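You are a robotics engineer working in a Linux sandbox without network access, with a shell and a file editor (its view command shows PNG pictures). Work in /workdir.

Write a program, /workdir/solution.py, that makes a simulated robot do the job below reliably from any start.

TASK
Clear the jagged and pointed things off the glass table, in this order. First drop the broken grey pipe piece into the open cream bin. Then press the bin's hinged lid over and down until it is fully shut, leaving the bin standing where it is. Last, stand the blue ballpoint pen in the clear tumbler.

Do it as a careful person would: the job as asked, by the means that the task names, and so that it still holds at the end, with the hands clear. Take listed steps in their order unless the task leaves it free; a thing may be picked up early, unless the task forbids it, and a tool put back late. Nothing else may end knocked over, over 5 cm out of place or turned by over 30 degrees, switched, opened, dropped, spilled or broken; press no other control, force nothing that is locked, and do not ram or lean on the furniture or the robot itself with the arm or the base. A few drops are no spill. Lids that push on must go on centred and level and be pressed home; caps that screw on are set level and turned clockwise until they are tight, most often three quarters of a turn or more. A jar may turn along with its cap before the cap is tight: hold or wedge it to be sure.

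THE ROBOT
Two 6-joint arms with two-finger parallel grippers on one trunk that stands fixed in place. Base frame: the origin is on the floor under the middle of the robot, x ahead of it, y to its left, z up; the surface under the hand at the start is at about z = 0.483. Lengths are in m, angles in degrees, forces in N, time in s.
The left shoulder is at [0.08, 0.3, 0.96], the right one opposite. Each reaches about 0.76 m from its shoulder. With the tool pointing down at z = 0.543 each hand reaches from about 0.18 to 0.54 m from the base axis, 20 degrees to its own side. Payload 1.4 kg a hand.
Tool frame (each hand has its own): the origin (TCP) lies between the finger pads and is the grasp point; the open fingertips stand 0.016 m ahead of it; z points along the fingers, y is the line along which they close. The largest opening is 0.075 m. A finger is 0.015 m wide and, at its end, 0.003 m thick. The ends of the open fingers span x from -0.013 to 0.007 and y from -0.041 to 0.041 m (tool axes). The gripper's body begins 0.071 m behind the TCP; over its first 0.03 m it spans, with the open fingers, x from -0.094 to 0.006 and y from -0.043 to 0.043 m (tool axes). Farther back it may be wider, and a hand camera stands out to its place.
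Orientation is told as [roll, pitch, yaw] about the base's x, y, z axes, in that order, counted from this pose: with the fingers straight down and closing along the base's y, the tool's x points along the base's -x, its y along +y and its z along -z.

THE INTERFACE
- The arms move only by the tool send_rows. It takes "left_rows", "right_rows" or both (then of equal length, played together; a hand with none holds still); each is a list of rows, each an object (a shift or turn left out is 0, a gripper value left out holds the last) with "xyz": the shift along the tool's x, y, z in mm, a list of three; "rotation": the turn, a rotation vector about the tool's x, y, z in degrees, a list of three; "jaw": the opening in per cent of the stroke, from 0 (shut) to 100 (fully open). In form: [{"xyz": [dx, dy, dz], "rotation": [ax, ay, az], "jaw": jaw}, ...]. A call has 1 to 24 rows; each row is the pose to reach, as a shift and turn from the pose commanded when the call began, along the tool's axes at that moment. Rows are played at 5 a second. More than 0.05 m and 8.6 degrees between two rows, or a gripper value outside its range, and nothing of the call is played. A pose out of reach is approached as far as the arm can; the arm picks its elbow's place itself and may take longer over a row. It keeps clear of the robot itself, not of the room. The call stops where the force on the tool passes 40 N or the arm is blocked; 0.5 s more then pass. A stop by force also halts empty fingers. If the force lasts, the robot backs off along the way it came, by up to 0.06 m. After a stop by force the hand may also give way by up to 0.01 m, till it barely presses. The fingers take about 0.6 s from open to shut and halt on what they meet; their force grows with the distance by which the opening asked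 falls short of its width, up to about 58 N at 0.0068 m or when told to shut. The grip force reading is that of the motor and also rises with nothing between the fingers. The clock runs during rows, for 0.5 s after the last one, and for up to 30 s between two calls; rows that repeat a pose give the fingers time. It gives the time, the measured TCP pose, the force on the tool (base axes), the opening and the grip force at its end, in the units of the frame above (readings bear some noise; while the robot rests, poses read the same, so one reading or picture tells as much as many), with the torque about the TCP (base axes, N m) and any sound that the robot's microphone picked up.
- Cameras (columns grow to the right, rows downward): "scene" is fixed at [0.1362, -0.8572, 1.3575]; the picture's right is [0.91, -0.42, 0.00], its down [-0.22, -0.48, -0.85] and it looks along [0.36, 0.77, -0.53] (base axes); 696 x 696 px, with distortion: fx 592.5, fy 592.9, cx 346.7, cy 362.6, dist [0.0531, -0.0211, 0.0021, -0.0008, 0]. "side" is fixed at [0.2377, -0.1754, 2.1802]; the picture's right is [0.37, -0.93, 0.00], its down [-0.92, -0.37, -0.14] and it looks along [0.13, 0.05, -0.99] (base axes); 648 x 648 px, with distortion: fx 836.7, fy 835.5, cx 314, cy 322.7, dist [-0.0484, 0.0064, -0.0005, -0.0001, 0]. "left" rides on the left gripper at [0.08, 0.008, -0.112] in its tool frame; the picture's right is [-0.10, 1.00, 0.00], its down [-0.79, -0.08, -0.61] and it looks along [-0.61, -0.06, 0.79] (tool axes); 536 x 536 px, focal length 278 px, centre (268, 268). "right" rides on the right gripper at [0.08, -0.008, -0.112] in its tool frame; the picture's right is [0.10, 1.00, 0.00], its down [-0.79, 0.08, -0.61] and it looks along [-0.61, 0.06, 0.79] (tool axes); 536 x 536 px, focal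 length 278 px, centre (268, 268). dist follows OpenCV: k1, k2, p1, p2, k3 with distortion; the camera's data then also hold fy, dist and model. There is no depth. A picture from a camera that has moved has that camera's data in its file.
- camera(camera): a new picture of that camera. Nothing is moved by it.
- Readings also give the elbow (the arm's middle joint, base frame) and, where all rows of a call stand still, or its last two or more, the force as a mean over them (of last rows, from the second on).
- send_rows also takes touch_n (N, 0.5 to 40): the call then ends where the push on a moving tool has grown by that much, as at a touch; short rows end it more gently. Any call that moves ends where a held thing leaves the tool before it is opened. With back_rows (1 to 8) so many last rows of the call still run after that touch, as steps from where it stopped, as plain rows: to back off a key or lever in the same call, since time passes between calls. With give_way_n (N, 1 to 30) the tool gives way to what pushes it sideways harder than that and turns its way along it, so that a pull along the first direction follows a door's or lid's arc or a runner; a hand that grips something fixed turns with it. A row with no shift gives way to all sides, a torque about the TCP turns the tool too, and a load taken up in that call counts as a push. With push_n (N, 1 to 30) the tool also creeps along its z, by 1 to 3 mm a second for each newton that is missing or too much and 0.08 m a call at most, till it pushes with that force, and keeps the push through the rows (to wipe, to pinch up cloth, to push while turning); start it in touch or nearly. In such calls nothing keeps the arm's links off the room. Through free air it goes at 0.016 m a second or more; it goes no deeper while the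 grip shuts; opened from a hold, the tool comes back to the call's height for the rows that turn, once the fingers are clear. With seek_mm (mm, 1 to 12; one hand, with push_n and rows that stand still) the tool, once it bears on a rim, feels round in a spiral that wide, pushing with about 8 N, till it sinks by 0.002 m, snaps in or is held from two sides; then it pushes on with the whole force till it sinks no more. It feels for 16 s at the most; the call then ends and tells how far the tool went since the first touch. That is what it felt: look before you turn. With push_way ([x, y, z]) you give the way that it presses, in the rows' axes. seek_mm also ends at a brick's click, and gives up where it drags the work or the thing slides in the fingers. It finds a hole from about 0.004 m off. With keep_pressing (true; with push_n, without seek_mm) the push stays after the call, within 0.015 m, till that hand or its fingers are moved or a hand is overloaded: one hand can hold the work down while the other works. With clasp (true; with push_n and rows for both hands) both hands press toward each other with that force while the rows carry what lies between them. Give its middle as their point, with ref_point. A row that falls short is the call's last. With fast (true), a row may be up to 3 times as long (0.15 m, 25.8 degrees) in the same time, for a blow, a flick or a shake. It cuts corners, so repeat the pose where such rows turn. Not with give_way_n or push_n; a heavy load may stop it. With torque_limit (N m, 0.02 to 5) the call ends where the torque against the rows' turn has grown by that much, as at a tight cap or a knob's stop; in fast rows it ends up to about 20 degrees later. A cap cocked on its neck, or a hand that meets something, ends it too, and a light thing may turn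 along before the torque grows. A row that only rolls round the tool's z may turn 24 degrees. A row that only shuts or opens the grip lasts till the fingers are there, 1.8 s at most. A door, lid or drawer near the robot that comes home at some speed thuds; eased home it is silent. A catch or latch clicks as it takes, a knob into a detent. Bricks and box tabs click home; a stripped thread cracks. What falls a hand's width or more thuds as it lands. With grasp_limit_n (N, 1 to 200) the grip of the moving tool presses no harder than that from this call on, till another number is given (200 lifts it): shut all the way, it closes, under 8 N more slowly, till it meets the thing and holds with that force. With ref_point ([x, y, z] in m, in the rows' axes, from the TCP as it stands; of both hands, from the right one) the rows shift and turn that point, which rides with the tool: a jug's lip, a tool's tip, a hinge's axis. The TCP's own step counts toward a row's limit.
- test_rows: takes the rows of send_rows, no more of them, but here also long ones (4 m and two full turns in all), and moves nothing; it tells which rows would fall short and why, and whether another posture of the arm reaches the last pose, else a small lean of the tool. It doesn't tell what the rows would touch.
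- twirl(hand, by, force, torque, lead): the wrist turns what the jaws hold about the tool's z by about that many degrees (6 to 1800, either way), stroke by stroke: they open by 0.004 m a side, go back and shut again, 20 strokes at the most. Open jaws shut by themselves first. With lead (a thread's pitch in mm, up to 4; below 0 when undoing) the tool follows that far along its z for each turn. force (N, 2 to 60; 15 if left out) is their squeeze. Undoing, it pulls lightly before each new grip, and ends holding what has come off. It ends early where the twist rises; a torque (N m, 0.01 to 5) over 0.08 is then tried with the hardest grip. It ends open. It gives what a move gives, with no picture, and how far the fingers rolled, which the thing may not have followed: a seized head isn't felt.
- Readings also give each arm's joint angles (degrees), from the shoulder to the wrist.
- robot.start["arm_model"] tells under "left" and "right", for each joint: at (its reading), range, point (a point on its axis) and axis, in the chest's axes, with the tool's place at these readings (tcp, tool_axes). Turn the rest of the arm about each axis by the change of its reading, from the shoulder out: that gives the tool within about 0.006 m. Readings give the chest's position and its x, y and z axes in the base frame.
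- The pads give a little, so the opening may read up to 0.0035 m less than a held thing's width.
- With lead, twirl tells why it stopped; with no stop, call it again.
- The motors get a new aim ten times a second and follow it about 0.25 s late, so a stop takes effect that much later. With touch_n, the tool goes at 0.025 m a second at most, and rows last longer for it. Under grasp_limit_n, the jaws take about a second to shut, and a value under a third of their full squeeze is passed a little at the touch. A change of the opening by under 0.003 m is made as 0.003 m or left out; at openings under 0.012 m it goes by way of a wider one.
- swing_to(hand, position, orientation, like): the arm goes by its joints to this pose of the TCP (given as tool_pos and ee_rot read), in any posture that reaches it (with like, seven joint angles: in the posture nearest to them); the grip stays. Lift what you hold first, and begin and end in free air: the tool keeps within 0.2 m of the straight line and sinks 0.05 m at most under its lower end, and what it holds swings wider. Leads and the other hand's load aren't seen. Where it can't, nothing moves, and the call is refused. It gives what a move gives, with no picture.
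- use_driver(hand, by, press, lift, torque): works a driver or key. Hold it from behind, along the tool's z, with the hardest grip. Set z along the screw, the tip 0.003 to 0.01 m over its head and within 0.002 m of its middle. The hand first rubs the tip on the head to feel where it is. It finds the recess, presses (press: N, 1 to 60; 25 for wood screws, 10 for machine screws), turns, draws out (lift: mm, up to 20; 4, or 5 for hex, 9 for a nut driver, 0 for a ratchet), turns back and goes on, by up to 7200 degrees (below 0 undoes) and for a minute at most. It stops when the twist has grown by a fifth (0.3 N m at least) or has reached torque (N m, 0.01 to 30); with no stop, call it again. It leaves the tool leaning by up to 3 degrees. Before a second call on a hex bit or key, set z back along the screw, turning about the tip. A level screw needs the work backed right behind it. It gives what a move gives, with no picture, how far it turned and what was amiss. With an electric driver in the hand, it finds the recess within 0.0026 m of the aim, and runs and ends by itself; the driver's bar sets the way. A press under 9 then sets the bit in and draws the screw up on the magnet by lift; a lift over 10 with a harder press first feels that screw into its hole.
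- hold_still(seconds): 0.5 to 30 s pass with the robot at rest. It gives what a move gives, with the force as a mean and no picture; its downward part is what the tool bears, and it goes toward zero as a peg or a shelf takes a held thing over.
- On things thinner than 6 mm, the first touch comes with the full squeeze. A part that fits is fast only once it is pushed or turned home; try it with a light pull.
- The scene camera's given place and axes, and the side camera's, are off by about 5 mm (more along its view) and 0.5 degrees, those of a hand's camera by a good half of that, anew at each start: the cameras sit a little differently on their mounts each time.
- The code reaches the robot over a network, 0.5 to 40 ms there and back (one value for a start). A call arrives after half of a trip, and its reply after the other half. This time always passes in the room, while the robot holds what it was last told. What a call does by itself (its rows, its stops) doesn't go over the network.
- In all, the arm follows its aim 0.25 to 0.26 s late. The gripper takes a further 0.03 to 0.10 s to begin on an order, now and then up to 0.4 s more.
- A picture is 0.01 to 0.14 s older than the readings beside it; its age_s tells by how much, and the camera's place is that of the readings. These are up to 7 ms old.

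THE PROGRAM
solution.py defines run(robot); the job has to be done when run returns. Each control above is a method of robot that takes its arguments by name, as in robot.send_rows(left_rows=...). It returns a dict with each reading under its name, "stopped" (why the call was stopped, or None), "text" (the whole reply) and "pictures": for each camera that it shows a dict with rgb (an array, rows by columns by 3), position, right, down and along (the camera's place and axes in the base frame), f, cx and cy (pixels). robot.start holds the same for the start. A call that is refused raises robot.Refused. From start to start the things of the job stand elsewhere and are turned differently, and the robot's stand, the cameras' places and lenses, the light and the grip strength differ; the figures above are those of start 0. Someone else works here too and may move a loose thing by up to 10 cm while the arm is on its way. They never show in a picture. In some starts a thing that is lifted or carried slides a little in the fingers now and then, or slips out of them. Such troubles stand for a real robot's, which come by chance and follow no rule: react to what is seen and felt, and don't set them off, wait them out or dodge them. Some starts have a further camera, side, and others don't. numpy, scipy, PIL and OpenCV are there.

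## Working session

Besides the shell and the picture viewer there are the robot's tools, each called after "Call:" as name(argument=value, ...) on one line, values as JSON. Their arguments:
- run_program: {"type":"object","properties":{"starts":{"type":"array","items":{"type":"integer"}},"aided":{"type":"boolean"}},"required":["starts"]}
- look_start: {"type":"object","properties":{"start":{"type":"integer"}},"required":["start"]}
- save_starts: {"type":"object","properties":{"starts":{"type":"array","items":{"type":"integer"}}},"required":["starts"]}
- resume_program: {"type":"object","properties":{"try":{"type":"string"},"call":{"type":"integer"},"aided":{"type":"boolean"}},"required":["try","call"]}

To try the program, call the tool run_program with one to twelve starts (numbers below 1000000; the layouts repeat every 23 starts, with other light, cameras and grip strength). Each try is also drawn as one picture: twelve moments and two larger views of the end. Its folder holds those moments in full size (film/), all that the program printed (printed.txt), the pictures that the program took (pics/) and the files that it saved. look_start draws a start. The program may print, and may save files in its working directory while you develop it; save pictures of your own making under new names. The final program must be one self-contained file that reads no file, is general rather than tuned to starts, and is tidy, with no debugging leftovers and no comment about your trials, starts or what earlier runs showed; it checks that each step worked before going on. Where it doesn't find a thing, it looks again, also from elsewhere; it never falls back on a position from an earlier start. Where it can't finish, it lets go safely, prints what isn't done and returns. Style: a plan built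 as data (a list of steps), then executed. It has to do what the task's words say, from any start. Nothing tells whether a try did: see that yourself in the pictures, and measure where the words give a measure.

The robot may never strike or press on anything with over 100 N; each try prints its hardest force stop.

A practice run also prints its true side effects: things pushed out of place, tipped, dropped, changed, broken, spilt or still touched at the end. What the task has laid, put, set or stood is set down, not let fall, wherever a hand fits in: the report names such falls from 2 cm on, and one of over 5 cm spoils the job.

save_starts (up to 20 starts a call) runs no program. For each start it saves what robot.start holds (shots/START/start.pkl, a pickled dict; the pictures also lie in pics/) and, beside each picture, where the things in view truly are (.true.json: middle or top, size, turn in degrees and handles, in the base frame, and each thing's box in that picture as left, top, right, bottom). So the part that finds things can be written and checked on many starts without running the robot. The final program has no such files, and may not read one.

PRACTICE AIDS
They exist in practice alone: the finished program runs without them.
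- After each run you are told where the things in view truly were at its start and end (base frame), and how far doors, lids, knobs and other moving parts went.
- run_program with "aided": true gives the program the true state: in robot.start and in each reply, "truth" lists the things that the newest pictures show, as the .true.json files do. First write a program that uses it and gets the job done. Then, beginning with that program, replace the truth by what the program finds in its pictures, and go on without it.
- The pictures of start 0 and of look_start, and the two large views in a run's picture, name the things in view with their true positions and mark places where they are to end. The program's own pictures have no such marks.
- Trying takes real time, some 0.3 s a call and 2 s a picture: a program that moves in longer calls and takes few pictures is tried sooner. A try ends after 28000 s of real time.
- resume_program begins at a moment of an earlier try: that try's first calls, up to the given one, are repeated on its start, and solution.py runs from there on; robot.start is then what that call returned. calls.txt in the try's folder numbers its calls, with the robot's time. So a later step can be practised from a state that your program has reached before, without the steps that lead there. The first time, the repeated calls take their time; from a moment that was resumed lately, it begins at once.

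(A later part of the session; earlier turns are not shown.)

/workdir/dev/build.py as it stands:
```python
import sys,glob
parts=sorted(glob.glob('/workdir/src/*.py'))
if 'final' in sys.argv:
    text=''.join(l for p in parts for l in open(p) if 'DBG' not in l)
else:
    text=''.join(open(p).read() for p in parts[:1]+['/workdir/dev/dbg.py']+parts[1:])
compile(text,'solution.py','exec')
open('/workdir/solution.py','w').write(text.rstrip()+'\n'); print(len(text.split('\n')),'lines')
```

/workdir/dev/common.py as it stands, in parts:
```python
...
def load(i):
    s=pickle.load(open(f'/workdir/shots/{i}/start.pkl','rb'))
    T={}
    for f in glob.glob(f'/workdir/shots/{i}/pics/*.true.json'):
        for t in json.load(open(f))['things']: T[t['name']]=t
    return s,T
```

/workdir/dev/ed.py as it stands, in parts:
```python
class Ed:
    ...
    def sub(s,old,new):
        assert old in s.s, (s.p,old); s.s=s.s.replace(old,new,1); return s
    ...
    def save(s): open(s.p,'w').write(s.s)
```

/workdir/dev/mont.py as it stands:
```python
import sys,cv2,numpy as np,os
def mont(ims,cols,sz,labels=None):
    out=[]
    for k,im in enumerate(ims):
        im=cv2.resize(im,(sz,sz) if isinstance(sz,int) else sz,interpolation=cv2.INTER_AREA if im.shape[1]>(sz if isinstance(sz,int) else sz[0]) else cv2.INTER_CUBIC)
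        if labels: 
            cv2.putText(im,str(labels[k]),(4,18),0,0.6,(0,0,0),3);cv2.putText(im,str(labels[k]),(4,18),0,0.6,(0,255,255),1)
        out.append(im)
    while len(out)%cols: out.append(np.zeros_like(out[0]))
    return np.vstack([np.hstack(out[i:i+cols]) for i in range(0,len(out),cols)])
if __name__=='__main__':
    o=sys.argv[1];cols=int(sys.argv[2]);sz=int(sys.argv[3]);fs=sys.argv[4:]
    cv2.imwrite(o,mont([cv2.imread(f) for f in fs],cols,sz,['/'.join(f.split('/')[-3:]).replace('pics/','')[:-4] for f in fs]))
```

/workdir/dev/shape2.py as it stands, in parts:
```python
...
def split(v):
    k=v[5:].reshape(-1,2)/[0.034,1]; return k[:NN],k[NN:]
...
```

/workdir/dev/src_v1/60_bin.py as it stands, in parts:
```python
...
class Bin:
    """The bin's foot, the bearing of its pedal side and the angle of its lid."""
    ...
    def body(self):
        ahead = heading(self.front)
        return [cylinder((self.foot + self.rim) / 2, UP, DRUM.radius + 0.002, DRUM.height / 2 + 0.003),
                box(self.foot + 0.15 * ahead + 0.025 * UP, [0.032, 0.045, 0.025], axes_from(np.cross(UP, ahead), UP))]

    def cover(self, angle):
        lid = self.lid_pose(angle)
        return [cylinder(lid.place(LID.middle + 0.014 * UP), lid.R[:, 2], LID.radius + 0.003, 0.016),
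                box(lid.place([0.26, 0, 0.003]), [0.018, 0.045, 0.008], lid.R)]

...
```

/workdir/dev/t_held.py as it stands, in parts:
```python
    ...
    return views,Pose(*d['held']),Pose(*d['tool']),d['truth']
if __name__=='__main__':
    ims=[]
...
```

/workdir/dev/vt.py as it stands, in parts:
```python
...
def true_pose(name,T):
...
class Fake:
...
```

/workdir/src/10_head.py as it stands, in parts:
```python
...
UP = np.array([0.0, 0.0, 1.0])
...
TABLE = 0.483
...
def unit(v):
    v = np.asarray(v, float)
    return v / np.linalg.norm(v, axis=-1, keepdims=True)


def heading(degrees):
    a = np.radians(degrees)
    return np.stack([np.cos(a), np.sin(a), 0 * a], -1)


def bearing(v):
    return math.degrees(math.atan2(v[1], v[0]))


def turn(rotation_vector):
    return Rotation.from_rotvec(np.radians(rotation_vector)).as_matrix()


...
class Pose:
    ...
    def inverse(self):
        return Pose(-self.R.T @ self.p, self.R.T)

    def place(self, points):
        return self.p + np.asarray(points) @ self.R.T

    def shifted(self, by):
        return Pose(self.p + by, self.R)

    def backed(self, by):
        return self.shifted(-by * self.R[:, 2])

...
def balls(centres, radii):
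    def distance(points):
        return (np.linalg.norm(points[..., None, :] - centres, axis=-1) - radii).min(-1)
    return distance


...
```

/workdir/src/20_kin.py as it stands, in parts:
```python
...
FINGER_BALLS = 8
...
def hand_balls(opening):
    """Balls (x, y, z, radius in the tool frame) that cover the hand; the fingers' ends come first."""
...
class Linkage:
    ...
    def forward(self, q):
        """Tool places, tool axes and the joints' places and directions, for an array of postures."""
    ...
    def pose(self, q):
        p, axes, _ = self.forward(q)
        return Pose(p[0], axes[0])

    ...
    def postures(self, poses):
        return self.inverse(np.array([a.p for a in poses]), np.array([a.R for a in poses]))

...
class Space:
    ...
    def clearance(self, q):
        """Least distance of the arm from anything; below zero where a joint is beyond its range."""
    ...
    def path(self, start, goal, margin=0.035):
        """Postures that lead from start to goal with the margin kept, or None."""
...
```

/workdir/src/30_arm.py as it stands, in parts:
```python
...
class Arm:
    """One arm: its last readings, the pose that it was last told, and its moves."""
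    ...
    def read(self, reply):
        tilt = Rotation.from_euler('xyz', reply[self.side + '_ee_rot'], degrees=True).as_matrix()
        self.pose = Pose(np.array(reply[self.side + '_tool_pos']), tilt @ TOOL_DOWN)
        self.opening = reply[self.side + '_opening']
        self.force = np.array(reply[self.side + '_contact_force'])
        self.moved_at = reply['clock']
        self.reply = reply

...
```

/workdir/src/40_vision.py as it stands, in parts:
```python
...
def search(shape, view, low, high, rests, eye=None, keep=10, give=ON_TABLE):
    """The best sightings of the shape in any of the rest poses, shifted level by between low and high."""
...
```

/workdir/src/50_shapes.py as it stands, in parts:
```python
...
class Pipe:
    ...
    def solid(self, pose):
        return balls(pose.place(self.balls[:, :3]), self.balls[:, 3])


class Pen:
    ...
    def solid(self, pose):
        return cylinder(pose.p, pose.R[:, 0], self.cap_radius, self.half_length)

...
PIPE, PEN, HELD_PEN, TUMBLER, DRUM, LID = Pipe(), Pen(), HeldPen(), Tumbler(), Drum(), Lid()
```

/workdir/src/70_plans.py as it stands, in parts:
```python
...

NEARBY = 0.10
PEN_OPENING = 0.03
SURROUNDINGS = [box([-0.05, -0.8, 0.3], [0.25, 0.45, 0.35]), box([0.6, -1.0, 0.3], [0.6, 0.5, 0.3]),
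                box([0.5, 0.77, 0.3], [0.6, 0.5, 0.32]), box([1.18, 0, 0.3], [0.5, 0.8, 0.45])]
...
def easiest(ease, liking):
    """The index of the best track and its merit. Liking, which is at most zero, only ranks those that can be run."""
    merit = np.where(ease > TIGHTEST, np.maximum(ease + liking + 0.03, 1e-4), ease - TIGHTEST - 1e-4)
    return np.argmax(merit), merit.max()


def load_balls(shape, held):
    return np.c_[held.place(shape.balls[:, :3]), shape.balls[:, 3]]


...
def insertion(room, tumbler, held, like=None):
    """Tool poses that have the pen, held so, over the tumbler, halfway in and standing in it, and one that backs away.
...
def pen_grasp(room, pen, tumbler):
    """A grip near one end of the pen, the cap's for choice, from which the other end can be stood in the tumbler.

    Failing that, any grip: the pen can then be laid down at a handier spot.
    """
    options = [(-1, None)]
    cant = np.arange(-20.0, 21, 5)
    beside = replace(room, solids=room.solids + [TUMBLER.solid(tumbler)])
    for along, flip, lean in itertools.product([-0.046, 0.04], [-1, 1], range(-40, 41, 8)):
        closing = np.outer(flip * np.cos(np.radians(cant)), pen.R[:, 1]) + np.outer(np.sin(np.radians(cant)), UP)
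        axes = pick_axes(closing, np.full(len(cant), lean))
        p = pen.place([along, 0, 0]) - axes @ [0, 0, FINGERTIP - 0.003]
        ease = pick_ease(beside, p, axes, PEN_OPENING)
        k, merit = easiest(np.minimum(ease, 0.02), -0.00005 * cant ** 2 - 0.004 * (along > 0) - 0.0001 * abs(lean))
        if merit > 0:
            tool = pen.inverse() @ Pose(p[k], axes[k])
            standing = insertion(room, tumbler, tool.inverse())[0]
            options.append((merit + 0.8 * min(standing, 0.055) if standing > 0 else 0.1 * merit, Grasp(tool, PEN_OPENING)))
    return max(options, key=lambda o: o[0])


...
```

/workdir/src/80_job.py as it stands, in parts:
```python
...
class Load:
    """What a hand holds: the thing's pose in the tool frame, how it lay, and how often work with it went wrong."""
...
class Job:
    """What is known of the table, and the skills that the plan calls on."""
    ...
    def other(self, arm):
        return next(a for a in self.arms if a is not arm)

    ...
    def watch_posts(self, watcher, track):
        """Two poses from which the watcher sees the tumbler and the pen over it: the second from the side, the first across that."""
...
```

View /workdir/dev/m1.jpg

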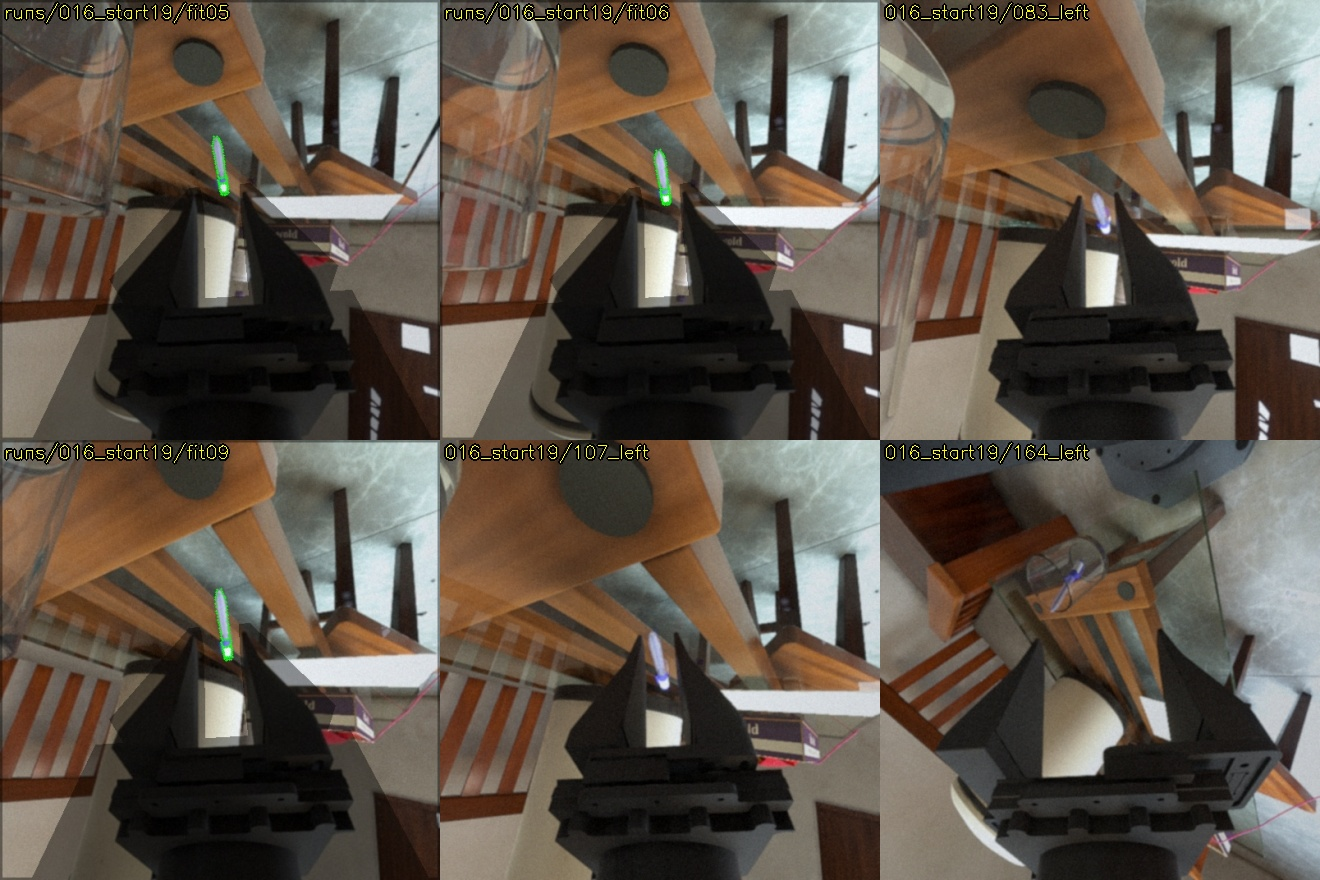

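```bash
cd /workdir; grep -v '^reach' runs/016_start17/log.txt | sed -n '/stand_pen/,$p' | cut -c1-230 | head -22; grep -n -B1 -A1 'blocked' runs/016_start17/log.txt | cut -c200-900 | head -5; echo; grep -v '^xreach' runs/015_start15/log.txt | sed -n '/stand_pen/,$p' | cut -c1-170 | grep -v -E '^(best|close|  moved)' | head -32
```

```text
===== stand_pen
find tumbler [0.329 0.144 0.483] ERR [  8.   7. -46.] yaw 0/139 tilt 0
best 0.0476 the pen cannot be brought into the tumbler
insertion [[-44.859  41.396 111.782  19.393  52.28  -70.961]
 [-47.298  67.675 103.01    5.037  52.529 -74.938]] [0.377 0.101 0.92 ]
play left 24 p [0.365 0.146 0.723] err [ 1.8 -0.6  1. ] [ 0.4  1.2 -0.2] F [ 2.5 -0.8 -4.4] o 0.0073 None ([], 174.8)
play left 1 p [0.364 0.147 0.726] err [ 1.3 -1.1  1.6] [ 0.3  0.9 -0.1] F [ 0.9 -1.  -2.5] o 0.0073 None ([], 175.5)
play right 2 p [ 0.221 -0.485  0.87 ] err [4.  3.1 5.2] [ 0. -0.  0.] F [ 0.8 -1.1 -0.5] o 0.0748 None ([], 176.8)
best 0.0204 the other hand cannot watch the tumbler
post [ 0.303  0.949 -0.087] 0.212
best 0.0192 the other hand cannot watch the tumbler
post [-0.279  0.625 -0.729] 0.1681
play right 24 p [ 0.242 -0.204  0.669] err [ -18.5 -192.6   42.7] [ 2.2 -8.6  2.9] F [-0.9 -0.9 -2.3] o 0.0748 stopped in row 15 (right hand): the arm was blocked; the commanded pose is now the measured one (['the right forearm le
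TROUBLE stand_pen the right arm stopped: stopped in row 15 (right hand): the arm was blocked; the commanded pose is now the measured one
===== recover
play right 14 p [ 0.222 -0.488  0.864] err [ 4.5 -0.8 -1.3] [ 0.4 -0.5 -0.2] F [ 2.9 -2.6 -0.8] o 0.0748 None (['stops so far: 1'], 187.0)
play left 16 p [0.223 0.484 0.867] err [ 5.4 -3.6  2.2] [0.3 0.9 0.4] F [ 0.8 -1.3 -3.4] o 0.0073 None (['stops so far: 1'], 190.8)
===== pen_is_in_tumbler
===== take_pen
===== stand_pen
find tumbler [0.319 0.142 0.483] ERR [ -2.   5. -12.] yaw 0/139 tilt None
best 0.0376 the pen cannot be brought into the tumbler

easured one (['the right forearm leant on something, up to 14 N', 'stops so far: 1', 'stopped in row 15 (right hand): the arm was blocked; the commanded pose is now the measured one'], 183.7)



===== stand_pen
find tumbler [ 0.305 -0.01   0.483] ERR [ -1.   2. -46.] yaw -0/-130 tilt 0
insertion [[-32.411  64.664  75.346  54.55  -48.385 -70.841]
 [-30.984  88.631  57.362  50.107 -48.008 -68.776]] [ 0.195  0.195 -0.961]
play left 19 p [ 0.295 -0.026  0.736] err [ 5.5 -0.1  1.5] [ 0.1 -0.7 -0.1] F [ 4.4 -1.  -3.1] o 0.0113 None ([], 135.0)
play right 2 p [ 0.219 -0.485  0.872] err [1.6 2.5 6.3] [ 0.1  0.5 -0.2] F [ 0.4 -1.3  0.1] o 0.0749 None ([], 136.3)
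post [-0.026  0.926 -0.377] 0.2394
post [-0.231  0.757 -0.612] 0.2843
play right 24 p [ 0.343 -0.094  0.851] err [ 5.7  3.1 13.9] [ 0.6 -0.6 -0.6] F [-0.6 -1.6  2.1] o 0.0749 None ([], 143.3)
play right 2 p [ 0.329 -0.113  0.813] err [ 4.3  5.1 12.3] [ 1.  -0.6 -0.4] F [ 2.8  1.3 -0.5] o 0.0749 None ([], 144.2)
play right 8 p [ 0.297 -0.114  0.742] err [-0.8 -2.8 -2.3] [-0.1 -0.6  0.3] F [1.  2.1 0.7] o 0.0749 None ([], 146.5)
  pen [0.712 0.742] [ 0.253  0.152 -0.956] ERR [ 0. -1. -2.] yaw 31/42 tilt 73
  swing -0.0744 bias [ 4.906  0.646 -8.652]
play left 2 p [ 0.281 -0.024  0.74 ] err [ 2.5  2.2 -1.7] [0.8 0.1 0. ] F [ 2.8 -0.7 -3.3] o 0.0113 None ([], 148.7)
play left 1 p [ 0.283 -0.027  0.744] err [ 2.   1.2 -0.6] [0.6 0.3 0.1] F [-2.5  2.3  0.2] o 0.0113 None ([], 149.5)
reach [-1.  -0.5  0.5] [-0.1  0.3  0.1]
  pen [0.714 0.73 ] [ 0.241  0.136 -0.961] ERR [ 0. -2. -1.] yaw 30/43 tilt 74
  swing 0.2675 bias [ 6.215 -0.549 -7.546]
play left 7 p [ 0.287 -0.025  0.674] err [ 1.3 -3.7  9.9] [0.1 0.3 0.2] F [-3.1  0.9  2.8] o 0.0113 None ([], 152.4)
play left 1 p [ 0.289 -0.022  0.665] err [ 1.1 -1.2 -0.4] [-0.3  0.1  0.3] F [-4.4  2.   4.3] o 0.0113 None ([], 153.2)
reach [ 0.9 -2.2  1.7] [-0.6 -0.1  0.1]
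  pen [0.718 0.657] [ 0.233  0.172 -0.957] ERR [ 2. -7.  3.] yaw 36/41 tilt 74
  swing -1.1294 bias [ 6.034 -6.808 -3.216]
play left 5 p [ 0.29  -0.013  0.621] err [ 1.8 -2.4  5.2] [-0.6  0.5  0.4] F [-2.3 -1.3  3.8] o 0.0113 None ([], 155.7)
play left 1 p [ 0.291 -0.014  0.621] err [ 3.2 -4.1  9.4] [-1.3  1.4  0.6] F [-1.5  0.1  5.3] o 0.0113 None ([], 156.4)
play left 1 p [ 0.291 -0.014  0.62 ] err [ 0.9 -1.5  3.8] [-2.   2.2  0.8] F [-1.6  1.3  6.6] o 0.0113 None ([], 157.2)
reach [ 1.2 -1.9  4.9] [-0.9  1.   0.2]
  pen [0.781 0.582] [ 0.213  0.158 -0.964] ERR [  2. -25.  21.] yaw 37/43 tilt 73
  swing 0.4513 bias [  7.844 -22.981  15.445]
play left 3 p [ 0.291 -0.011  0.619] err [  3.9 -16.3  25.2] [-6.1  4.5  1.7] F [-5.9 -1.9 12.7] o 0.0113 None ([], 159.3)
TROUBLE stand_pen the left arm is held back
===== recover
```

```bash
cd /workdir; grep -v '^reach' runs/015_start10/log.txt | sed -n '/drop_pipe/,/shut_lid/p' | grep -v -E '^(best|play|bin)' | cut -c1-170 | head -50; cat dev/vt.py | head -60
```

```text
===== drop_pipe
TROUBLE drop_pipe the right arm stopped: stopped in row 8 (right hand): the held thing left the tool; the commanded pose is now the measured one
===== recover
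===== pipe_is_in_bin
===== take_pipe
find tumbler [0.28  0.073 0.483] ERR [  7.  -4. -12.] yaw 0/-171 tilt None
find pipe piece [ 0.278 -0.079  0.517] ERR [-2. -9.  6.] yaw -134/-134 tilt 153
grasp right [ 0.03   0.    -0.011] 0.04 [ 0.073  0.075 -0.995] [[ 35.746  80.485 104.836 -11.225   1.07   79.768]]
close pipe piece [ 0.243  0.231 -0.363 -0.413]
TROUBLE take_pipe the pipe piece is no longer where it was seen
===== recover
===== pipe_is_in_bin
===== take_pipe
find tumbler [0.28  0.071 0.483] ERR [  7.  -6. -12.] yaw -0/-171 tilt None
find pipe piece [ 0.278 -0.079  0.517] ERR [-1. -9.  6.] yaw -134/-134 tilt 153
grasp right [ 0.031 -0.001 -0.008] 0.04 [-0.001  0.371 -0.928] [[ 25.326  86.561 103.073 -19.273  19.643  68.873]]
close pipe piece [ 0.315 -0.165 -0.174 -0.184]
  moved [-6.133  5.308  0.   ] bias [-0.695 -9.236  5.199] [-1.904  3.349 -0.043] ERR [-7. -3.  6.] yaw -135/-134 tilt 153
close pipe piece [ 0.281  0.28  -0.119 -0.236]
TROUBLE take_pipe the pipe piece is no longer where it was seen
===== recover
===== pipe_is_in_bin
===== take_pipe
find tumbler [0.28  0.072 0.483] ERR [  7.  -5. -12.] yaw -0/-171 tilt None
find pipe piece [ 0.278 -0.079  0.517] ERR [-1. -9.  6.] yaw -134/-134 tilt 153
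grasp right [ 0.03  -0.    -0.011] 0.04 [-0.116  0.252 -0.961] [[ 45.114  79.299 106.721 -11.782  15.091 -90.915]]
close pipe piece [ 0.305 -0.145 -0.282 -0.309]
  moved [-18.866  19.707   0.   ] bias [ 13.958 -21.017   0.516] [-1.783  3.54  -0.163] ERR [-19.  12.   6.] yaw -136/-134 tilt 153
close pipe piece [ 0.317  0.313 -0.081 -0.17 ]
  moved [-18.345  15.898   0.   ] bias [ 14.08  -19.773   2.13 ] [-2.811  3.256 -0.071] ERR [-19.   8.   6.] yaw -136/-134 tilt 153
close pipe piece [ 0.304  0.301  0.287 -0.019]
  moved [-18.179  15.854   0.   ] bias [ 13.682 -20.233   1.78 ] [-3.279  3.174 -0.092] ERR [-19.   8.   6.] yaw -136/-134 tilt 153
snap right [('broken', [0.252, -0.044, 0.511], -134.0, 153), ('ballpo', [0.413, -0.023, 0.488], 33.0, 7)]
snap right [('broken', [0.262, -0.031, 0.567], -135.0, 164), ('ballpo', [0.413, -0.023, 0.488], 33.0, 7)]
===== drop_pipe
snap right [('broken', [0.562, -0.225, 0.874], 133.0, 173), ('ballpo', [0.413, -0.023, 0.488], 33.0, 7)]
snap right [('broken', [0.499, -0.195, 0.538], 143.0, 120), ('ballpo', [0.413, -0.023, 0.488], 33.0, 7)]
===== pipe_is_in_bin
===== shut_lid
import sys; sys.path.insert(0,'/workdir/dev')
from common import *; from mont import mont
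import time
exec(''.join(open('/workdir/'+f).read() for f in ['src/10_head.py','dev/dbg.py','src/20_kin.py','src/30_arm.py','src/40_vision.py','src/50_shapes.py','src/60_bin.py','src/70_plans.py']))
np.set_printoptions(precision=3,suppress=True,linewidth=200)
def true_pose(name,T):
    if name=='pipe':
        t=T['broken pipe piece']; R=turn(t['yaw']*UP); return Pose(np.array([*t['centre'][:2],0.504])-R[:,1]*0.038,R)
    if name=='pen':
        t=T['ballpoint pen']; return Pose(np.array([*t['centre'][:2],0.4877]),turn(t['yaw']*UP))
    if name=='tum':
        t=T['tumbler']; return Pose(np.array([*t.get('top',t.get('centre'))[:2],TABLE]),np.eye(3))
    if name=='bin':
        t=T['pedal bin']; return Pose(np.array([*t['centre'][:2],TABLE]),turn((t['yaw']-90)*UP))
SH={'pipe':PIPE,'pen':PEN,'tum':TUMBLER,'bin':DRUM}
def draw(shape,view,s,sz=250,others=(),g=0.8):
    _,u,_=edge_pixels(shape,view,s.pose,s.eye); allu=np.vstack([u]+[edge_pixels(shape,view,o.pose,o.eye)[1] for o in others])
    lo,hi=np.maximum(allu.min(0),0),np.minimum(allu.max(0),view.size); c=(lo+hi)/2; h=max(hi-lo)/2+8; kk=sz/2/h
    M=np.array([[kk,0,sz/2-kk*c[0]],[0,kk,sz/2-kk*c[1]]])
    im=cv2.warpAffine(view.rgb[...,::-1]*(0.6+0.4*view.clear[...,None]).astype('f'),M,(sz,sz),flags=cv2.INTER_CUBIC).astype(float)
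    im=(255*np.clip(im/max(np.percentile(im,95),1),0,1)**g).astype(np.uint8).copy()
    for p in u: cv2.circle(im,tuple(int(round(a)) for a in M@np.r_[p,1]),1,(255,0,0),-1)
    for o in others:
        for p in edge_pixels(shape,view,o.pose,o.eye)[1]: cv2.circle(im,tuple(int(round(a)) for a in M@np.r_[p,1]),1,(0,0,255),-1)
    return im
def dyaw(a,b): return (bearing(a.R[:,0])-bearing(b.R[:,0])+180)%360-180

class Fake:
    def __init__(s,st): s.start=st
def DBG2(*a): pass
def DBG(*a): pass
```

```bash
cd /workdir; rm -f dev/m?.jpg; R=runs/015_start10; python dev/mont.py dev/m1.jpg 3 440 $R/fit03.jpg $R/fit04.jpg $R/fit05.jpg $R/fit06.jpg $R/fit07.jpg $R/fit01.jpg; grep -n -A3 'send_rows' runs/016_start17/calls.txt | sed -n 1,3p | cut -c1-300; tail -5 runs/016_start17/calls.txt | cut -c1-200; ls runs/016_start17 runs/016_start17/film
```

```text
3:3 20.1 s send_rows
4:4 21.1 s send_rows
5:5 25.5 s send_rows
114 232.2 s send_rows
115 238.4 s send_rows
116 240.3 s send_rows
117 240.3 s camera
118 240.4 s camera
runs/016_start17:
calls.txt
film
film.png
fit01.jpg
fit02.jpg
fit03.jpg
fit04.jpg
fit05.jpg
fit06.jpg
fit07.jpg
fit08.jpg
fit09.jpg
fit10.jpg
fit11.jpg
fit13.jpg
fit14.jpg
fit15.jpg
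fit17.jpg
fit18.jpg
fit19.jpg
fit21.jpg
fit22.jpg
fit23.jpg
fit25.jpg
held12.pkl
held16.pkl
held20.pkl
held24.pkl
log.txt
pics
printed.txt
solution.py

runs/016_start17/film:
00_0s.png
01_25s.png
02_42s.png
03_56s.png
04_74s.png
05_94s.png
06_113s.png
07_136s.png
08_167s.png
09_187s.png
10_226s.png
11_240s.png
```

View /workdir/dev/m1.jpg

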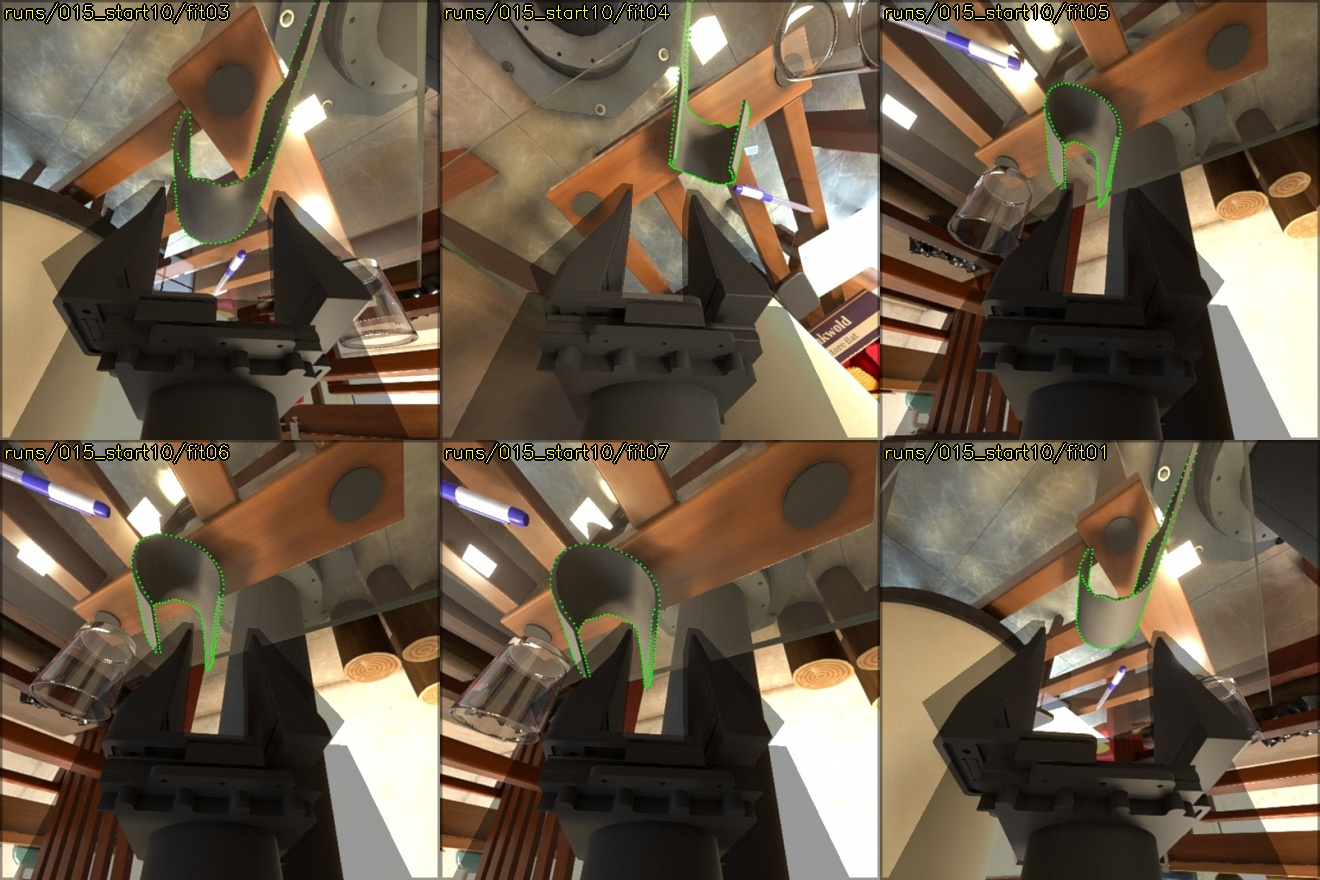

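```bash
cd /workdir; python - <<'E'
import glob,re,numpy as np
for name in ('pipe piece','pen','tumbler'):
    ok=[];bad=[]
    for f in sorted(glob.glob('runs/01[2-9]_*/log.txt')):
        L=open(f).read().split('\n')
        for i,l in enumerate(L):
            if l.startswith('close '+name):
                s=[float(x) for x in re.search(r'\[([^]]*)\]',l).group(1).split()]
                if L[i+1].startswith('  moved'): ok.append(s[0])
                else: bad.append((f[5:16],s[:2]))
    print(name,len(ok),np.round(np.percentile(ok,[0,2,5,10,25,50,75]),2)); print('  rejected',bad)
E
python - <<'E'
import sys; sys.path.insert(0,'/workdir/dev')
exec(open('/workdir/dev/vt.py').read())
print(open('/workdir/dev/common.py').read())
E
```

```text
pipe piece 72 [0.3  0.31 0.33 0.47 0.6  0.7  0.76]
  rejected [('014_start7/', [0.793, 0.205]), ('015_start10', [0.243, 0.231]), ('015_start10', [0.281, 0.28]), ('015_start13', [-0.172, -0.27]), ('016_start18', [-0.247, -0.256])]
pen 73 [0.61 0.63 0.67 0.69 0.76 0.9  0.92]
  rejected [('015_start11', [0.053, 0.048]), ('016_start16', [0.801, 0.786]), ('016_start16', [0.598, 0.501]), ('016_start16', [0.379, 0.344]), ('016_start16', [0.545, 0.438]), ('016_start16', [0.5, 0.5]), ('016_start17', [0.582, 0.492]), ('016_start19', [0.096, 0.069]), ('016_start22', [0.298, 0.269])]
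tumbler 123 [0.31 0.41 0.44 0.49 0.55 0.64 0.68]
  rejected [('016_start19', [0.166, 0.098])]
import pickle,json,glob,numpy as np
def load(i):
    s=pickle.load(open(f'/workdir/shots/{i}/start.pkl','rb'))
    T={}
    for f in glob.glob(f'/workdir/shots/{i}/pics/*.true.json'):
        for t in json.load(open(f))['things']: T[t['name']]=t
    return s,T
```

View /workdir/runs/016_start17/film/09_187s.png

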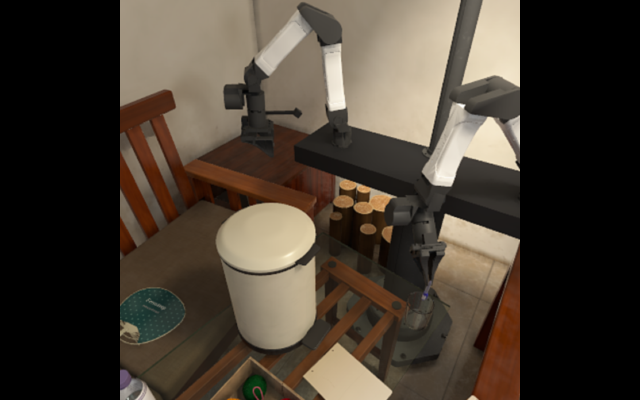

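```bash
cd /workdir; grep -n ' 18[0-9]\.' runs/016_start17/calls.txt; cat > solution.py <<'E'
import pickle
def run(robot):
    pickle.dump({k: v for k, v in robot.start.items() if k != 'pictures'}, open('state.pkl', 'wb'))
    for c in ('scene', 'side', 'right'):
        robot.camera(camera=c)
E
```

```text
87:87 183.7 s send_rows
88:88 187.0 s send_rows
```

Call:
resume_program(try="016_start17", call=87, aided=true)

```text
start 17: the program ran to its end; ended at 184 s after 3 calls; force stops 0; side effects: pen is still touched; bin is still touched; picture: runs/017_start17/film.png
truly, at the start (base frame, m): broken pipe piece middle [0.425, -0.05, 0.51], turned -86.0 degrees; pedal bin lid middle [0.55, -0.378, 0.957], turned to 94.0 degrees (shut 0.0, open 94.0); ballpoint pen middle [0.453, 0.123, 0.488], turned -121.0 degrees; tumbler top [0.321, 0.137, 0.495], turned 139.0 degrees; mobile phone middle [0.564, 0.383, 0.584], turned 160.0 degrees; pedal bin middle [0.55, -0.23, 0.656], turned 180.0 degrees; tumbler middle [0.321, 0.137, 0.529], turned 139.0 degrees
truly, at the end (base frame, m): broken pipe piece middle [0.54, -0.161, 0.569], turned 106.0 degrees; pedal bin lid middle [0.55, -0.229, 0.846], turned to -0.0 degrees (shut 0.0, open 94.0); ballpoint pen middle [0.359, 0.152, 0.678], turned 17.0 degrees; tumbler top [0.321, 0.137, 0.495], turned 139.0 degrees; tumbler middle [0.321, 0.137, 0.529], turned 139.0 degrees; pedal bin middle [0.55, -0.23, 0.656], turned 180.0 degrees; mobile phone middle [0.564, 0.383, 0.584], turned 160.0 degrees; note sheet middle [0.606, 0.055, 0.484], its own corners [[0.692, 0.139, 0.483], [0.556, 0.165, 0.484], [0.519, -0.028, 0.484], [0.655, -0.054, 0.483]], 100% lying open; note sheet middle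 [0.607, 0.055, 0.483], its own corners [[0.695, 0.137, 0.483], [0.56, 0.166, 0.483], [0.519, -0.026, 0.483], [0.654, -0.055, 0.483]], 100% lying open; pedal middle [0.55, -0.08, 0.522], turned to -0.0 degrees (shut 0.0, open 6.0)
truly, parts that move: pedal bin lid turns from 0 (shut) to 94 (open) degrees: 94 at the start, -0 to 94 on the way, -0 at the end; pedal turns from 0 (shut) to 6 (open) degrees: -0 at the start, -0 to -0 on the way, -0 at the end
```

```bash
cd /workdir; python dev/build.py; python - <<'E'
import sys; sys.path.insert(0,'/workdir/dev')
exec(open('/workdir/dev/vt.py').read())
st=pickle.load(open('runs/017_start17/state.pkl','rb'))
s,T=load(17)
arm=Arm(Fake(s),'right'); arm.read(st); arm.told=arm.pose
print(st['right_joint angles'], st['right_elbow'], arm.posture, arm.pose.p)
c,r=arm.balls()
b=Bin(np.array([0.55,-0.23,TABLE]),90,0)
for so in b.body()+b.cover(0):
    d=so(c)-r; k=d.argmin(); print(k,len(c),d.min(),c[k],r[k])
print(arm.linkage.forward(arm.posture)[2])
E
grep '^bin' runs/016_start17/log.txt | tail -2; rm -f dev/m?.jpg; R=runs/017_start17; ls $R/pics; python dev/mont.py dev/m1.jpg 2 660 $R/pics/*[1-9]_scene.png $R/pics/*[1-9]_side.png
```

```text
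1683 lines
[-1.5, 65.9, 0.0, 113.4, 34.7, 63.1, 40.3] [0.3211, -0.307, 1.0679] [-1.501 65.934 99.656 48.388 26.928 40.304] [ 0.242 -0.204  0.668]
32 43 0.0009007999843908127 [ 0.394 -0.309  0.727] 0.047
21 43 0.21395816042314642 [ 0.348 -0.237  0.648] 0.017
34 43 0.010671928677579483 [ 0.384 -0.309  0.823] 0.046
34 43 0.18412273483258967 [ 0.384 -0.309  0.823] 0.046
(array([[ 0.08 , -0.301,  0.96 ]]), array([[ 0.321, -0.307,  1.068]]), array([[ 0.381, -0.309,  1.068]]), array([[ 0.384, -0.309,  0.823]]), array([[ 0.342, -0.308,  0.762]]), array([[ 0.829, -0.022, -0.559]]))
bin [ 0.554 -0.229  0.483] 88.0 0.8603 ERR [   4.    1. -173.] yaw 0/180 tilt 0
bin [ 0.553 -0.229  0.483] 88.0 1.8533 ERR [   3.    1. -173.] yaw 0/-180 tilt 0
108_scene.json
108_scene.png
109_side.json
109_side.png
110_right.json
110_right.png
```

View /workdir/dev/m1.jpg

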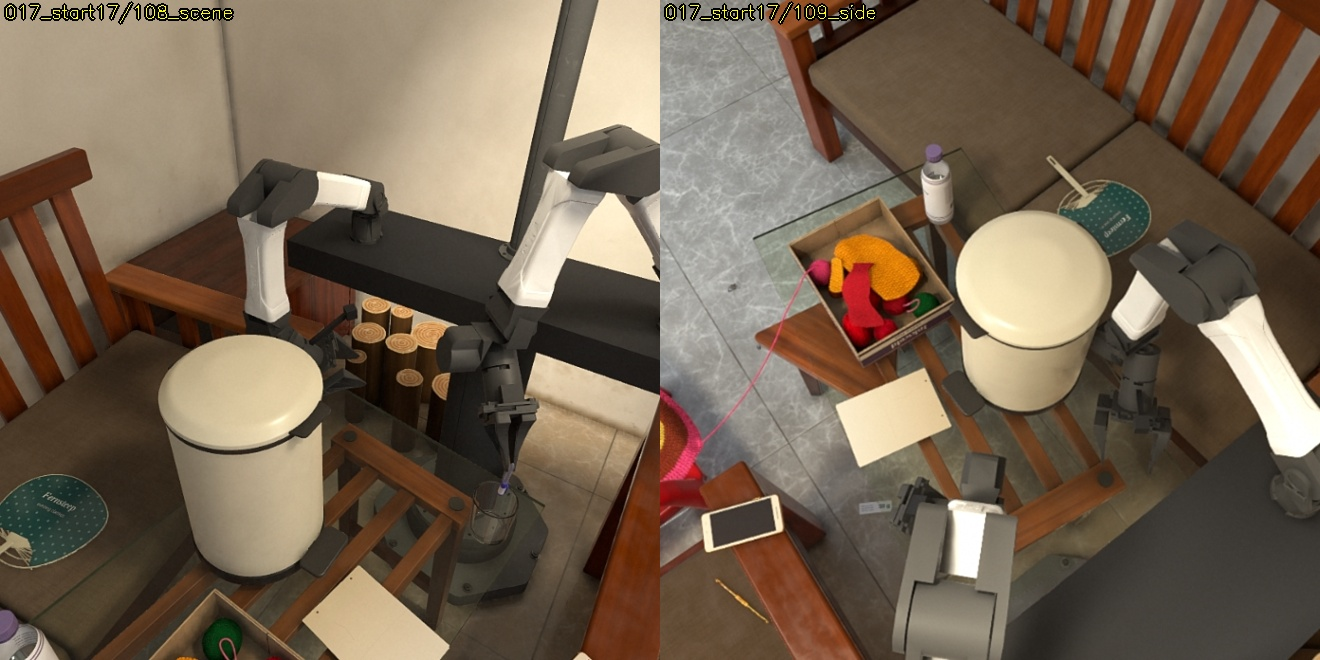

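```bash
cd /workdir; python - <<'E'
import sys; sys.path.insert(0,'/workdir/dev')
exec(open('/workdir/dev/vt.py').read())
import re
s,T=load(17)
arms={k:Arm(Fake(s),k) for k in ('left','right')}
def nums(t): return np.array([float(x) for x in t.replace('[',' ').replace(']',' ').split()])
rows=[]
for f in sorted(glob.glob('runs/01[2-6]_*/log.txt')):
    L=open(f).read().split('\n'); on=False
    for i,l in enumerate(L):
        if l.startswith('====='): on=l.endswith('take_pen'); bs=[]
        if not on: continue
        if l.startswith('grasp'):
            side=l.split()[1]; q=nums(re.search(r'\[\[(.*)\]\]',l).group(1)); P=arms[side].linkage.pose(q); al=nums(re.search(r'\[([^]]*)\]',l).group(1))[0]
        if l.startswith('  moved'):
            m=re.findall(r'\[([^]]*)\]',l); bs.append(nums(m[1])); rot=nums(m[2])
        if l.startswith('play') and l.split()[2]=='8' and len(bs)==3 and ' o 0.0' in l and L[i+1].startswith('snap'):
            m=re.findall(r'\[([^]]*)\]',l); p=nums(m[0]); F=nums(m[3])
            R=turn(rot)@P.R
            tips=np.array([(x,y,0.016) for x in (-0.005,0.005) for y in (-0.0115,0.0115)])@R.T
            bz=TABLE-(p[2]+tips[:,2].min())
            eye=(P.backed(0.015)@arms[side].mount).p; tip=P.place([0,0,0.013]); el=np.degrees(np.arcsin(unit(eye-tip)[2]))
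            o=re.search(r' o (\S+)',L[i+2]).group(1)
            rows.append((el,f[5:16],al,[round(b[2]) for b in bs],round(1000*bz),round(F[2]),round((bs[-1][2]-1000*bz)/np.tan(np.radians(el))),o, np.round(bs[-1][:2])))
for r in sorted(rows,key=lambda r:r[0]): print('%.0f'%r[0],*r[1:])
E
```

```text
19 016_start19 0.048 [-17, -17, -15] -6 7 -28 0.0 [28. -8.]
20 016_start20 -0.054 [4, 6, 4] 9 13 -12 0.0111 [ -7. -18.]
26 015_start11 0.047 [-9, -13, -17] -11 9 -12 0.0063 [6. 5.]
27 016_start19 0.047 [-16, -17, -17] -5 14 -24 0.0 [23. -6.]
28 015_start10 -0.053 [-5, -15, -12] -9 8 -6 0.0117 [  9. -20.]
28 016_start22 0.047 [-9, -8, -6] 0 9 -13 0.0067 [15.  4.]
28 014_start6/ 0.047 [-9, -13, -7] -5 10 -4 0.007 [0. 1.]
36 015_start15 -0.051 [3, 0, -2] 3 9 -7 0.0113 [-1.  8.]
59 014_start4/ 0.04 [-9, -9, -8] 0 7 -5 0.0072 [ -5. -10.]
59 014_start0/ -0.046 [-7, -8, -7] -1 8 -4 0.0113 [4. 4.]
59 014_start7/ -0.046 [-2, 1, -1] -3 8 1 0.0081 [ 3. -0.]
59 014_start8/ -0.046 [0, 2, 1] 3 9 -1 0.0112 [10. 16.]
65 015_start12 -0.048 [-4, -5, -5] -2 8 -1 0.0118 [-4.  3.]
67 015_start14 -0.048 [-3, -3, -4] 0 8 -2 0.0115 [9. 5.]
67 016_start18 0.042 [2, 2, 3] 2 8 0 0.0074 [9. 7.]
68 014_start5/ -0.048 [2, 1, 0] 2 8 -1 0.0114 [-7.  5.]
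68 016_start16 -0.048 [-9, -8, -10] -6 9 -1 0.0081 [2. 9.]
68 016_start21 0.042 [0, 4, 6] 1 9 2 0.007 [4. 8.]
76 016_start19 0.044 [-11, -10, -11] -2 8 -2 0.0072 [ 5. -8.]
76 016_start17 0.044 [-9, -9, -9] -3 8 -1 0.0073 [-0. 12.]
76 015_start9/ -0.05 [1, 0, 1] -4 10 1 0.0113 [9. 6.]
76 015_start13 -0.05 [-10, -11, -11] -3 2 -2 0.0113 [ 9. 12.]
```

```bash
cd /workdir; nproc; cat dev/ed.py; ls dev; cat > dev/t_pen_plan.py <<'E'
import sys; sys.path.insert(0,'/workdir/dev')
exec(open('/workdir/dev/vt.py').read())
exec(open('/workdir/src/80_job.py').read())
from multiprocessing import Pool
def one(a):
    i,k=a
    s,T=load(i); job=Job(Fake(s))
    b=true_pose('bin',T); job.bin=Bin(b.p,bearing(b.R[:,0]),0)
    pen,tum=true_pose('pen',T),true_pose('tum',T)
    rng=np.random.default_rng(i*100+k)
    while k:
        p=Pose(pen.p+rng.uniform(0.05,0.12)*heading(rng.uniform(0,360)),turn(rng.uniform(0,360)*UP) if k>1 else pen.R)
        pts=p.place(PEN.balls[:,:3])
        if min(so(pts).min() for so in job.bin.body()+[TUMBLER.solid(tum)])>0.02 and p.p[0]>0.2: pen=p; break
    job.places={PEN:pen,TUMBLER:tum}
    t=time.time()
    opts=[(*pen_grasp(job.room(arm,[PEN,TUMBLER],alone=True),pen,tum),arm) for arm in job.arms]
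    m,g,arm=max(opts,key=lambda o:o[0]); t=time.time()-t
    if m<0: return f'{i} {k} NONE pen {pen.p[:2]} {bearing(pen.R[:,0]):.0f}', None
    P=pen@g.tool; el=np.degrees(np.arcsin(unit((P.backed(0.015)@arm.mount).p-P.place([0,0,0.013]))[2]))
    room=job.room(arm,[PEN,TUMBLER],alone=True)
    mi,track=insertion(room,tum,g.tool.inverse())
    sp=replace(room,solids=room.solids+[TUMBLER.solid(tum)],hand=hand_balls(0.03)[4:])
    ci=sp.clearance(arm.linkage.postures(track)).min()
    sp=replace(sp,hand=hand_balls(0.03),free_of_table=range(FINGER_BALLS))
    cp=sp.clearance(arm.linkage.postures([P.backed(0.1),P.backed(0.05),P,P.shifted(0.06*UP)])).min()
    lean=np.degrees(np.arccos(abs((track[0]@g.tool.inverse()).R[2,0])))
    posts=''
    if mi>0:
        job.places.pop(PEN); job.load=Load(arm,PEN,g.tool.inverse(),pen); arm.load=load_balls(PEN,job.load.held); arm.opening=0.01
        arm.told=track[0]; w=job.other(arm)
        try:
            ps=job.watch_posts(w,track); r=job.room(w)
            sights=[unit((track[0]@job.load.held).p-(p@w.mount).p) for p in ps]
            posts='posts clear %s angle %.0f'%(np.round(1000*r.clearance(w.linkage.postures(ps))),np.degrees(np.arccos(sights[0]@sights[1])))
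        except Trouble as e: posts='NO POSTS'
    return f'{i} {k} {arm.side:5} m {m:.3f} along {g.tool.p[0]:.3f} el {el:.0f} cant {np.degrees(np.arcsin(P.R[2,1])):.0f} clear {cp*1000:.0f} ins {mi:.3f} clear {ci*1000:.0f} lean {lean:.0f} {posts} t {t:.0f}', (el,cp,ci,mi)
if __name__=='__main__':
    ks=[int(x) for x in sys.argv[1].split(',')]
    with Pool(4) as p: res=p.map(one,[(i,k) for k in ks for i in range(23)],1)
    for r,v in res:
        if len(sys.argv)>2 or v is None or v[0]<45 or min(v[1:3])<0.01 or 'NO' in r: print(r)
    v=np.array([v for _,v in res if v]); print('n',len(res),'el<45',(v[:,0]<45).sum(),'pick<10',(v[:,1]<0.01).sum(),'ins<10',(v[:,2]<0.01).sum(),'no ins',(v[:,3]<0).sum())
E
python - <<'E'
import sys; sys.path.insert(0,'/workdir/dev')
from ed import Ed
Ed('70_plans.py').sub('''np.maximum(ease + liking + 0.03, 1e-4)''','''np.maximum(ease + 2 * np.minimum(ease, ROOMY) + liking + 0.02, 1e-4)''').sub('NEARBY = 0.10\n','NEARBY = 0.10\nROOMY = 0.012\n').sub('''-0.00005 * cant ** 2 - 0.004 * (along > 0) - 0.0001 * abs(lean))''','''
                           -0.00005 * cant ** 2 - 0.004 * (along > 0) - 0.0001 * abs(lean) - 0.0007 * max(-8 - lean, 0))''').sub('min(standing, 0.055)','min(standing, 0.069)').save()
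E
OMP_NUM_THREADS=1 timeout 560 python dev/t_pen_plan.py 0 all
```

```text
2
class Ed:
    def __init__(s,p): s.p='/workdir/src/'+p; s.s=open(s.p).read()
    def sub(s,old,new):
        assert old in s.s, (s.p,old); s.s=s.s.replace(old,new,1); return s
    def between(s,a,b,new):
        i=s.s.index(a); j=s.s.index(b,i) if b else len(s.s); s.s=s.s[:i]+new+s.s[j:]; return s
    def save(s): open(s.p,'w').write(s.s)
base0.py
bin_geo.py
build.py
common.py
dbg.py
ed.py
exp_hand.py
exp_lid.py
exp_view.py
geo.py
kin0.py
lib1.py
log.sh
m1.jpg
mk.sh
mont.py
pipe_init.pkl
pipe_items.pkl
shape.py
shape2.py
src_v1
sum.sh
survey.txt
t_held.py
t_inbin.py
t_survey.py
vt.py
0 0 left  m 0.112 along -0.046 el 59 cant -5 clear 31 ins 0.062 clear 28 lean 23 posts clear [26. 36.] angle 19 t 1
1 0 left  m 0.115 along -0.048 el 68 cant 0 clear 29 ins 0.064 clear 32 lean 23 posts clear [26. 37.] angle 19 t 1
2 0 left  m 0.091 along -0.046 el 60 cant 5 clear 32 ins 0.039 clear 13 lean 29 posts clear [34. 33.] angle 47 t 1
3 0 left  m 0.110 along 0.044 el 74 cant -5 clear 21 ins 0.070 clear 31 lean 16 posts clear [32. 38.] angle 25 t 3
4 0 right m 0.103 along 0.040 el 58 cant 10 clear 19 ins 0.061 clear 24 lean 16 posts clear [31. 38.] angle 43 t 1
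5 0 left  m 0.115 along -0.048 el 69 cant 0 clear 29 ins 0.065 clear 32 lean 23 posts clear [38. 27.] angle 45 t 3
6 0 right m 0.091 along -0.044 el 51 cant 5 clear 19 ins 0.050 clear 25 lean 23 posts clear [35. 32.] angle 68 t 2
7 0 left  m 0.110 along -0.046 el 59 cant -5 clear 33 ins 0.063 clear 28 lean 23 posts clear [40. 28.] angle 31 t 2
8 0 right m 0.093 along -0.044 el 52 cant -10 clear 16 ins 0.051 clear 25 lean 23 posts clear [39. 37.] angle 56 t 1
9 0 left  m 0.111 along -0.050 el 76 cant 0 clear 23 ins 0.070 clear 34 lean 16 posts clear [29. 29.] angle 24 t 1
10 0 left  m 0.112 along -0.048 el 68 cant 5 clear 27 ins 0.062 clear 32 lean 23 posts clear [28. 37.] angle 19 t 3
11 0 left  m 0.072 along 0.044 el 43 cant -5 clear 18 ins 0.028 clear 5 lean 23 posts clear [32. 38.] angle 44 t 1
12 0 left  m 0.110 along -0.048 el 67 cant -5 clear 27 ins 0.066 clear 32 lean 23 posts clear [28. 32.] angle 32 t 3
13 0 left  m 0.116 along -0.050 el 76 cant 0 clear 23 ins 0.070 clear 33 lean 16 posts clear [32. 37.] angle 19 t 3
14 0 left  m 0.112 along -0.048 el 67 cant -5 clear 27 ins 0.063 clear 29 lean 23 posts clear [29. 37.] angle 29 t 4
15 0 left  m 0.096 along -0.051 el 36 cant 0 clear 27 ins 0.057 clear 17 lean 16 posts clear [32. 38.] angle 29 t 1
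16 0 left  m 0.107 along -0.048 el 68 cant 5 clear 24 ins 0.057 clear 28 lean 23 posts clear [12. 11.] angle 29 t 2
17 0 left  m 0.105 along 0.044 el 76 cant 0 clear 23 ins 0.062 clear 26 lean 23 posts clear [17. 14.] angle 38 t 2
18 0 left  m 0.109 along 0.042 el 67 cant -5 clear 27 ins 0.064 clear 28 lean 16 posts clear [40. 31.] angle 25 t 2
19 0 right m 0.087 along -0.044 el 52 cant 0 clear 18 ins 0.034 clear 18 lean 29 posts clear [38. 33.] angle 62 t 3
20 0 left  m 0.096 along -0.051 el 36 cant 0 clear 27 ins 0.057 clear 14 lean 8 posts clear [35. 30.] angle 61 t 2
21 0 left  m 0.109 along 0.042 el 68 cant 0 clear 29 ins 0.063 clear 28 lean 16 posts clear [31. 32.] angle 29 t 1
22 0 left  m 0.103 along 0.044 el 76 cant 5 clear 21 ins 0.065 clear 29 lean 16 posts clear [37. 34.] angle 33 t 2
n 23 el<45 3 pick<10 0 ins<10 1 no ins 0
```

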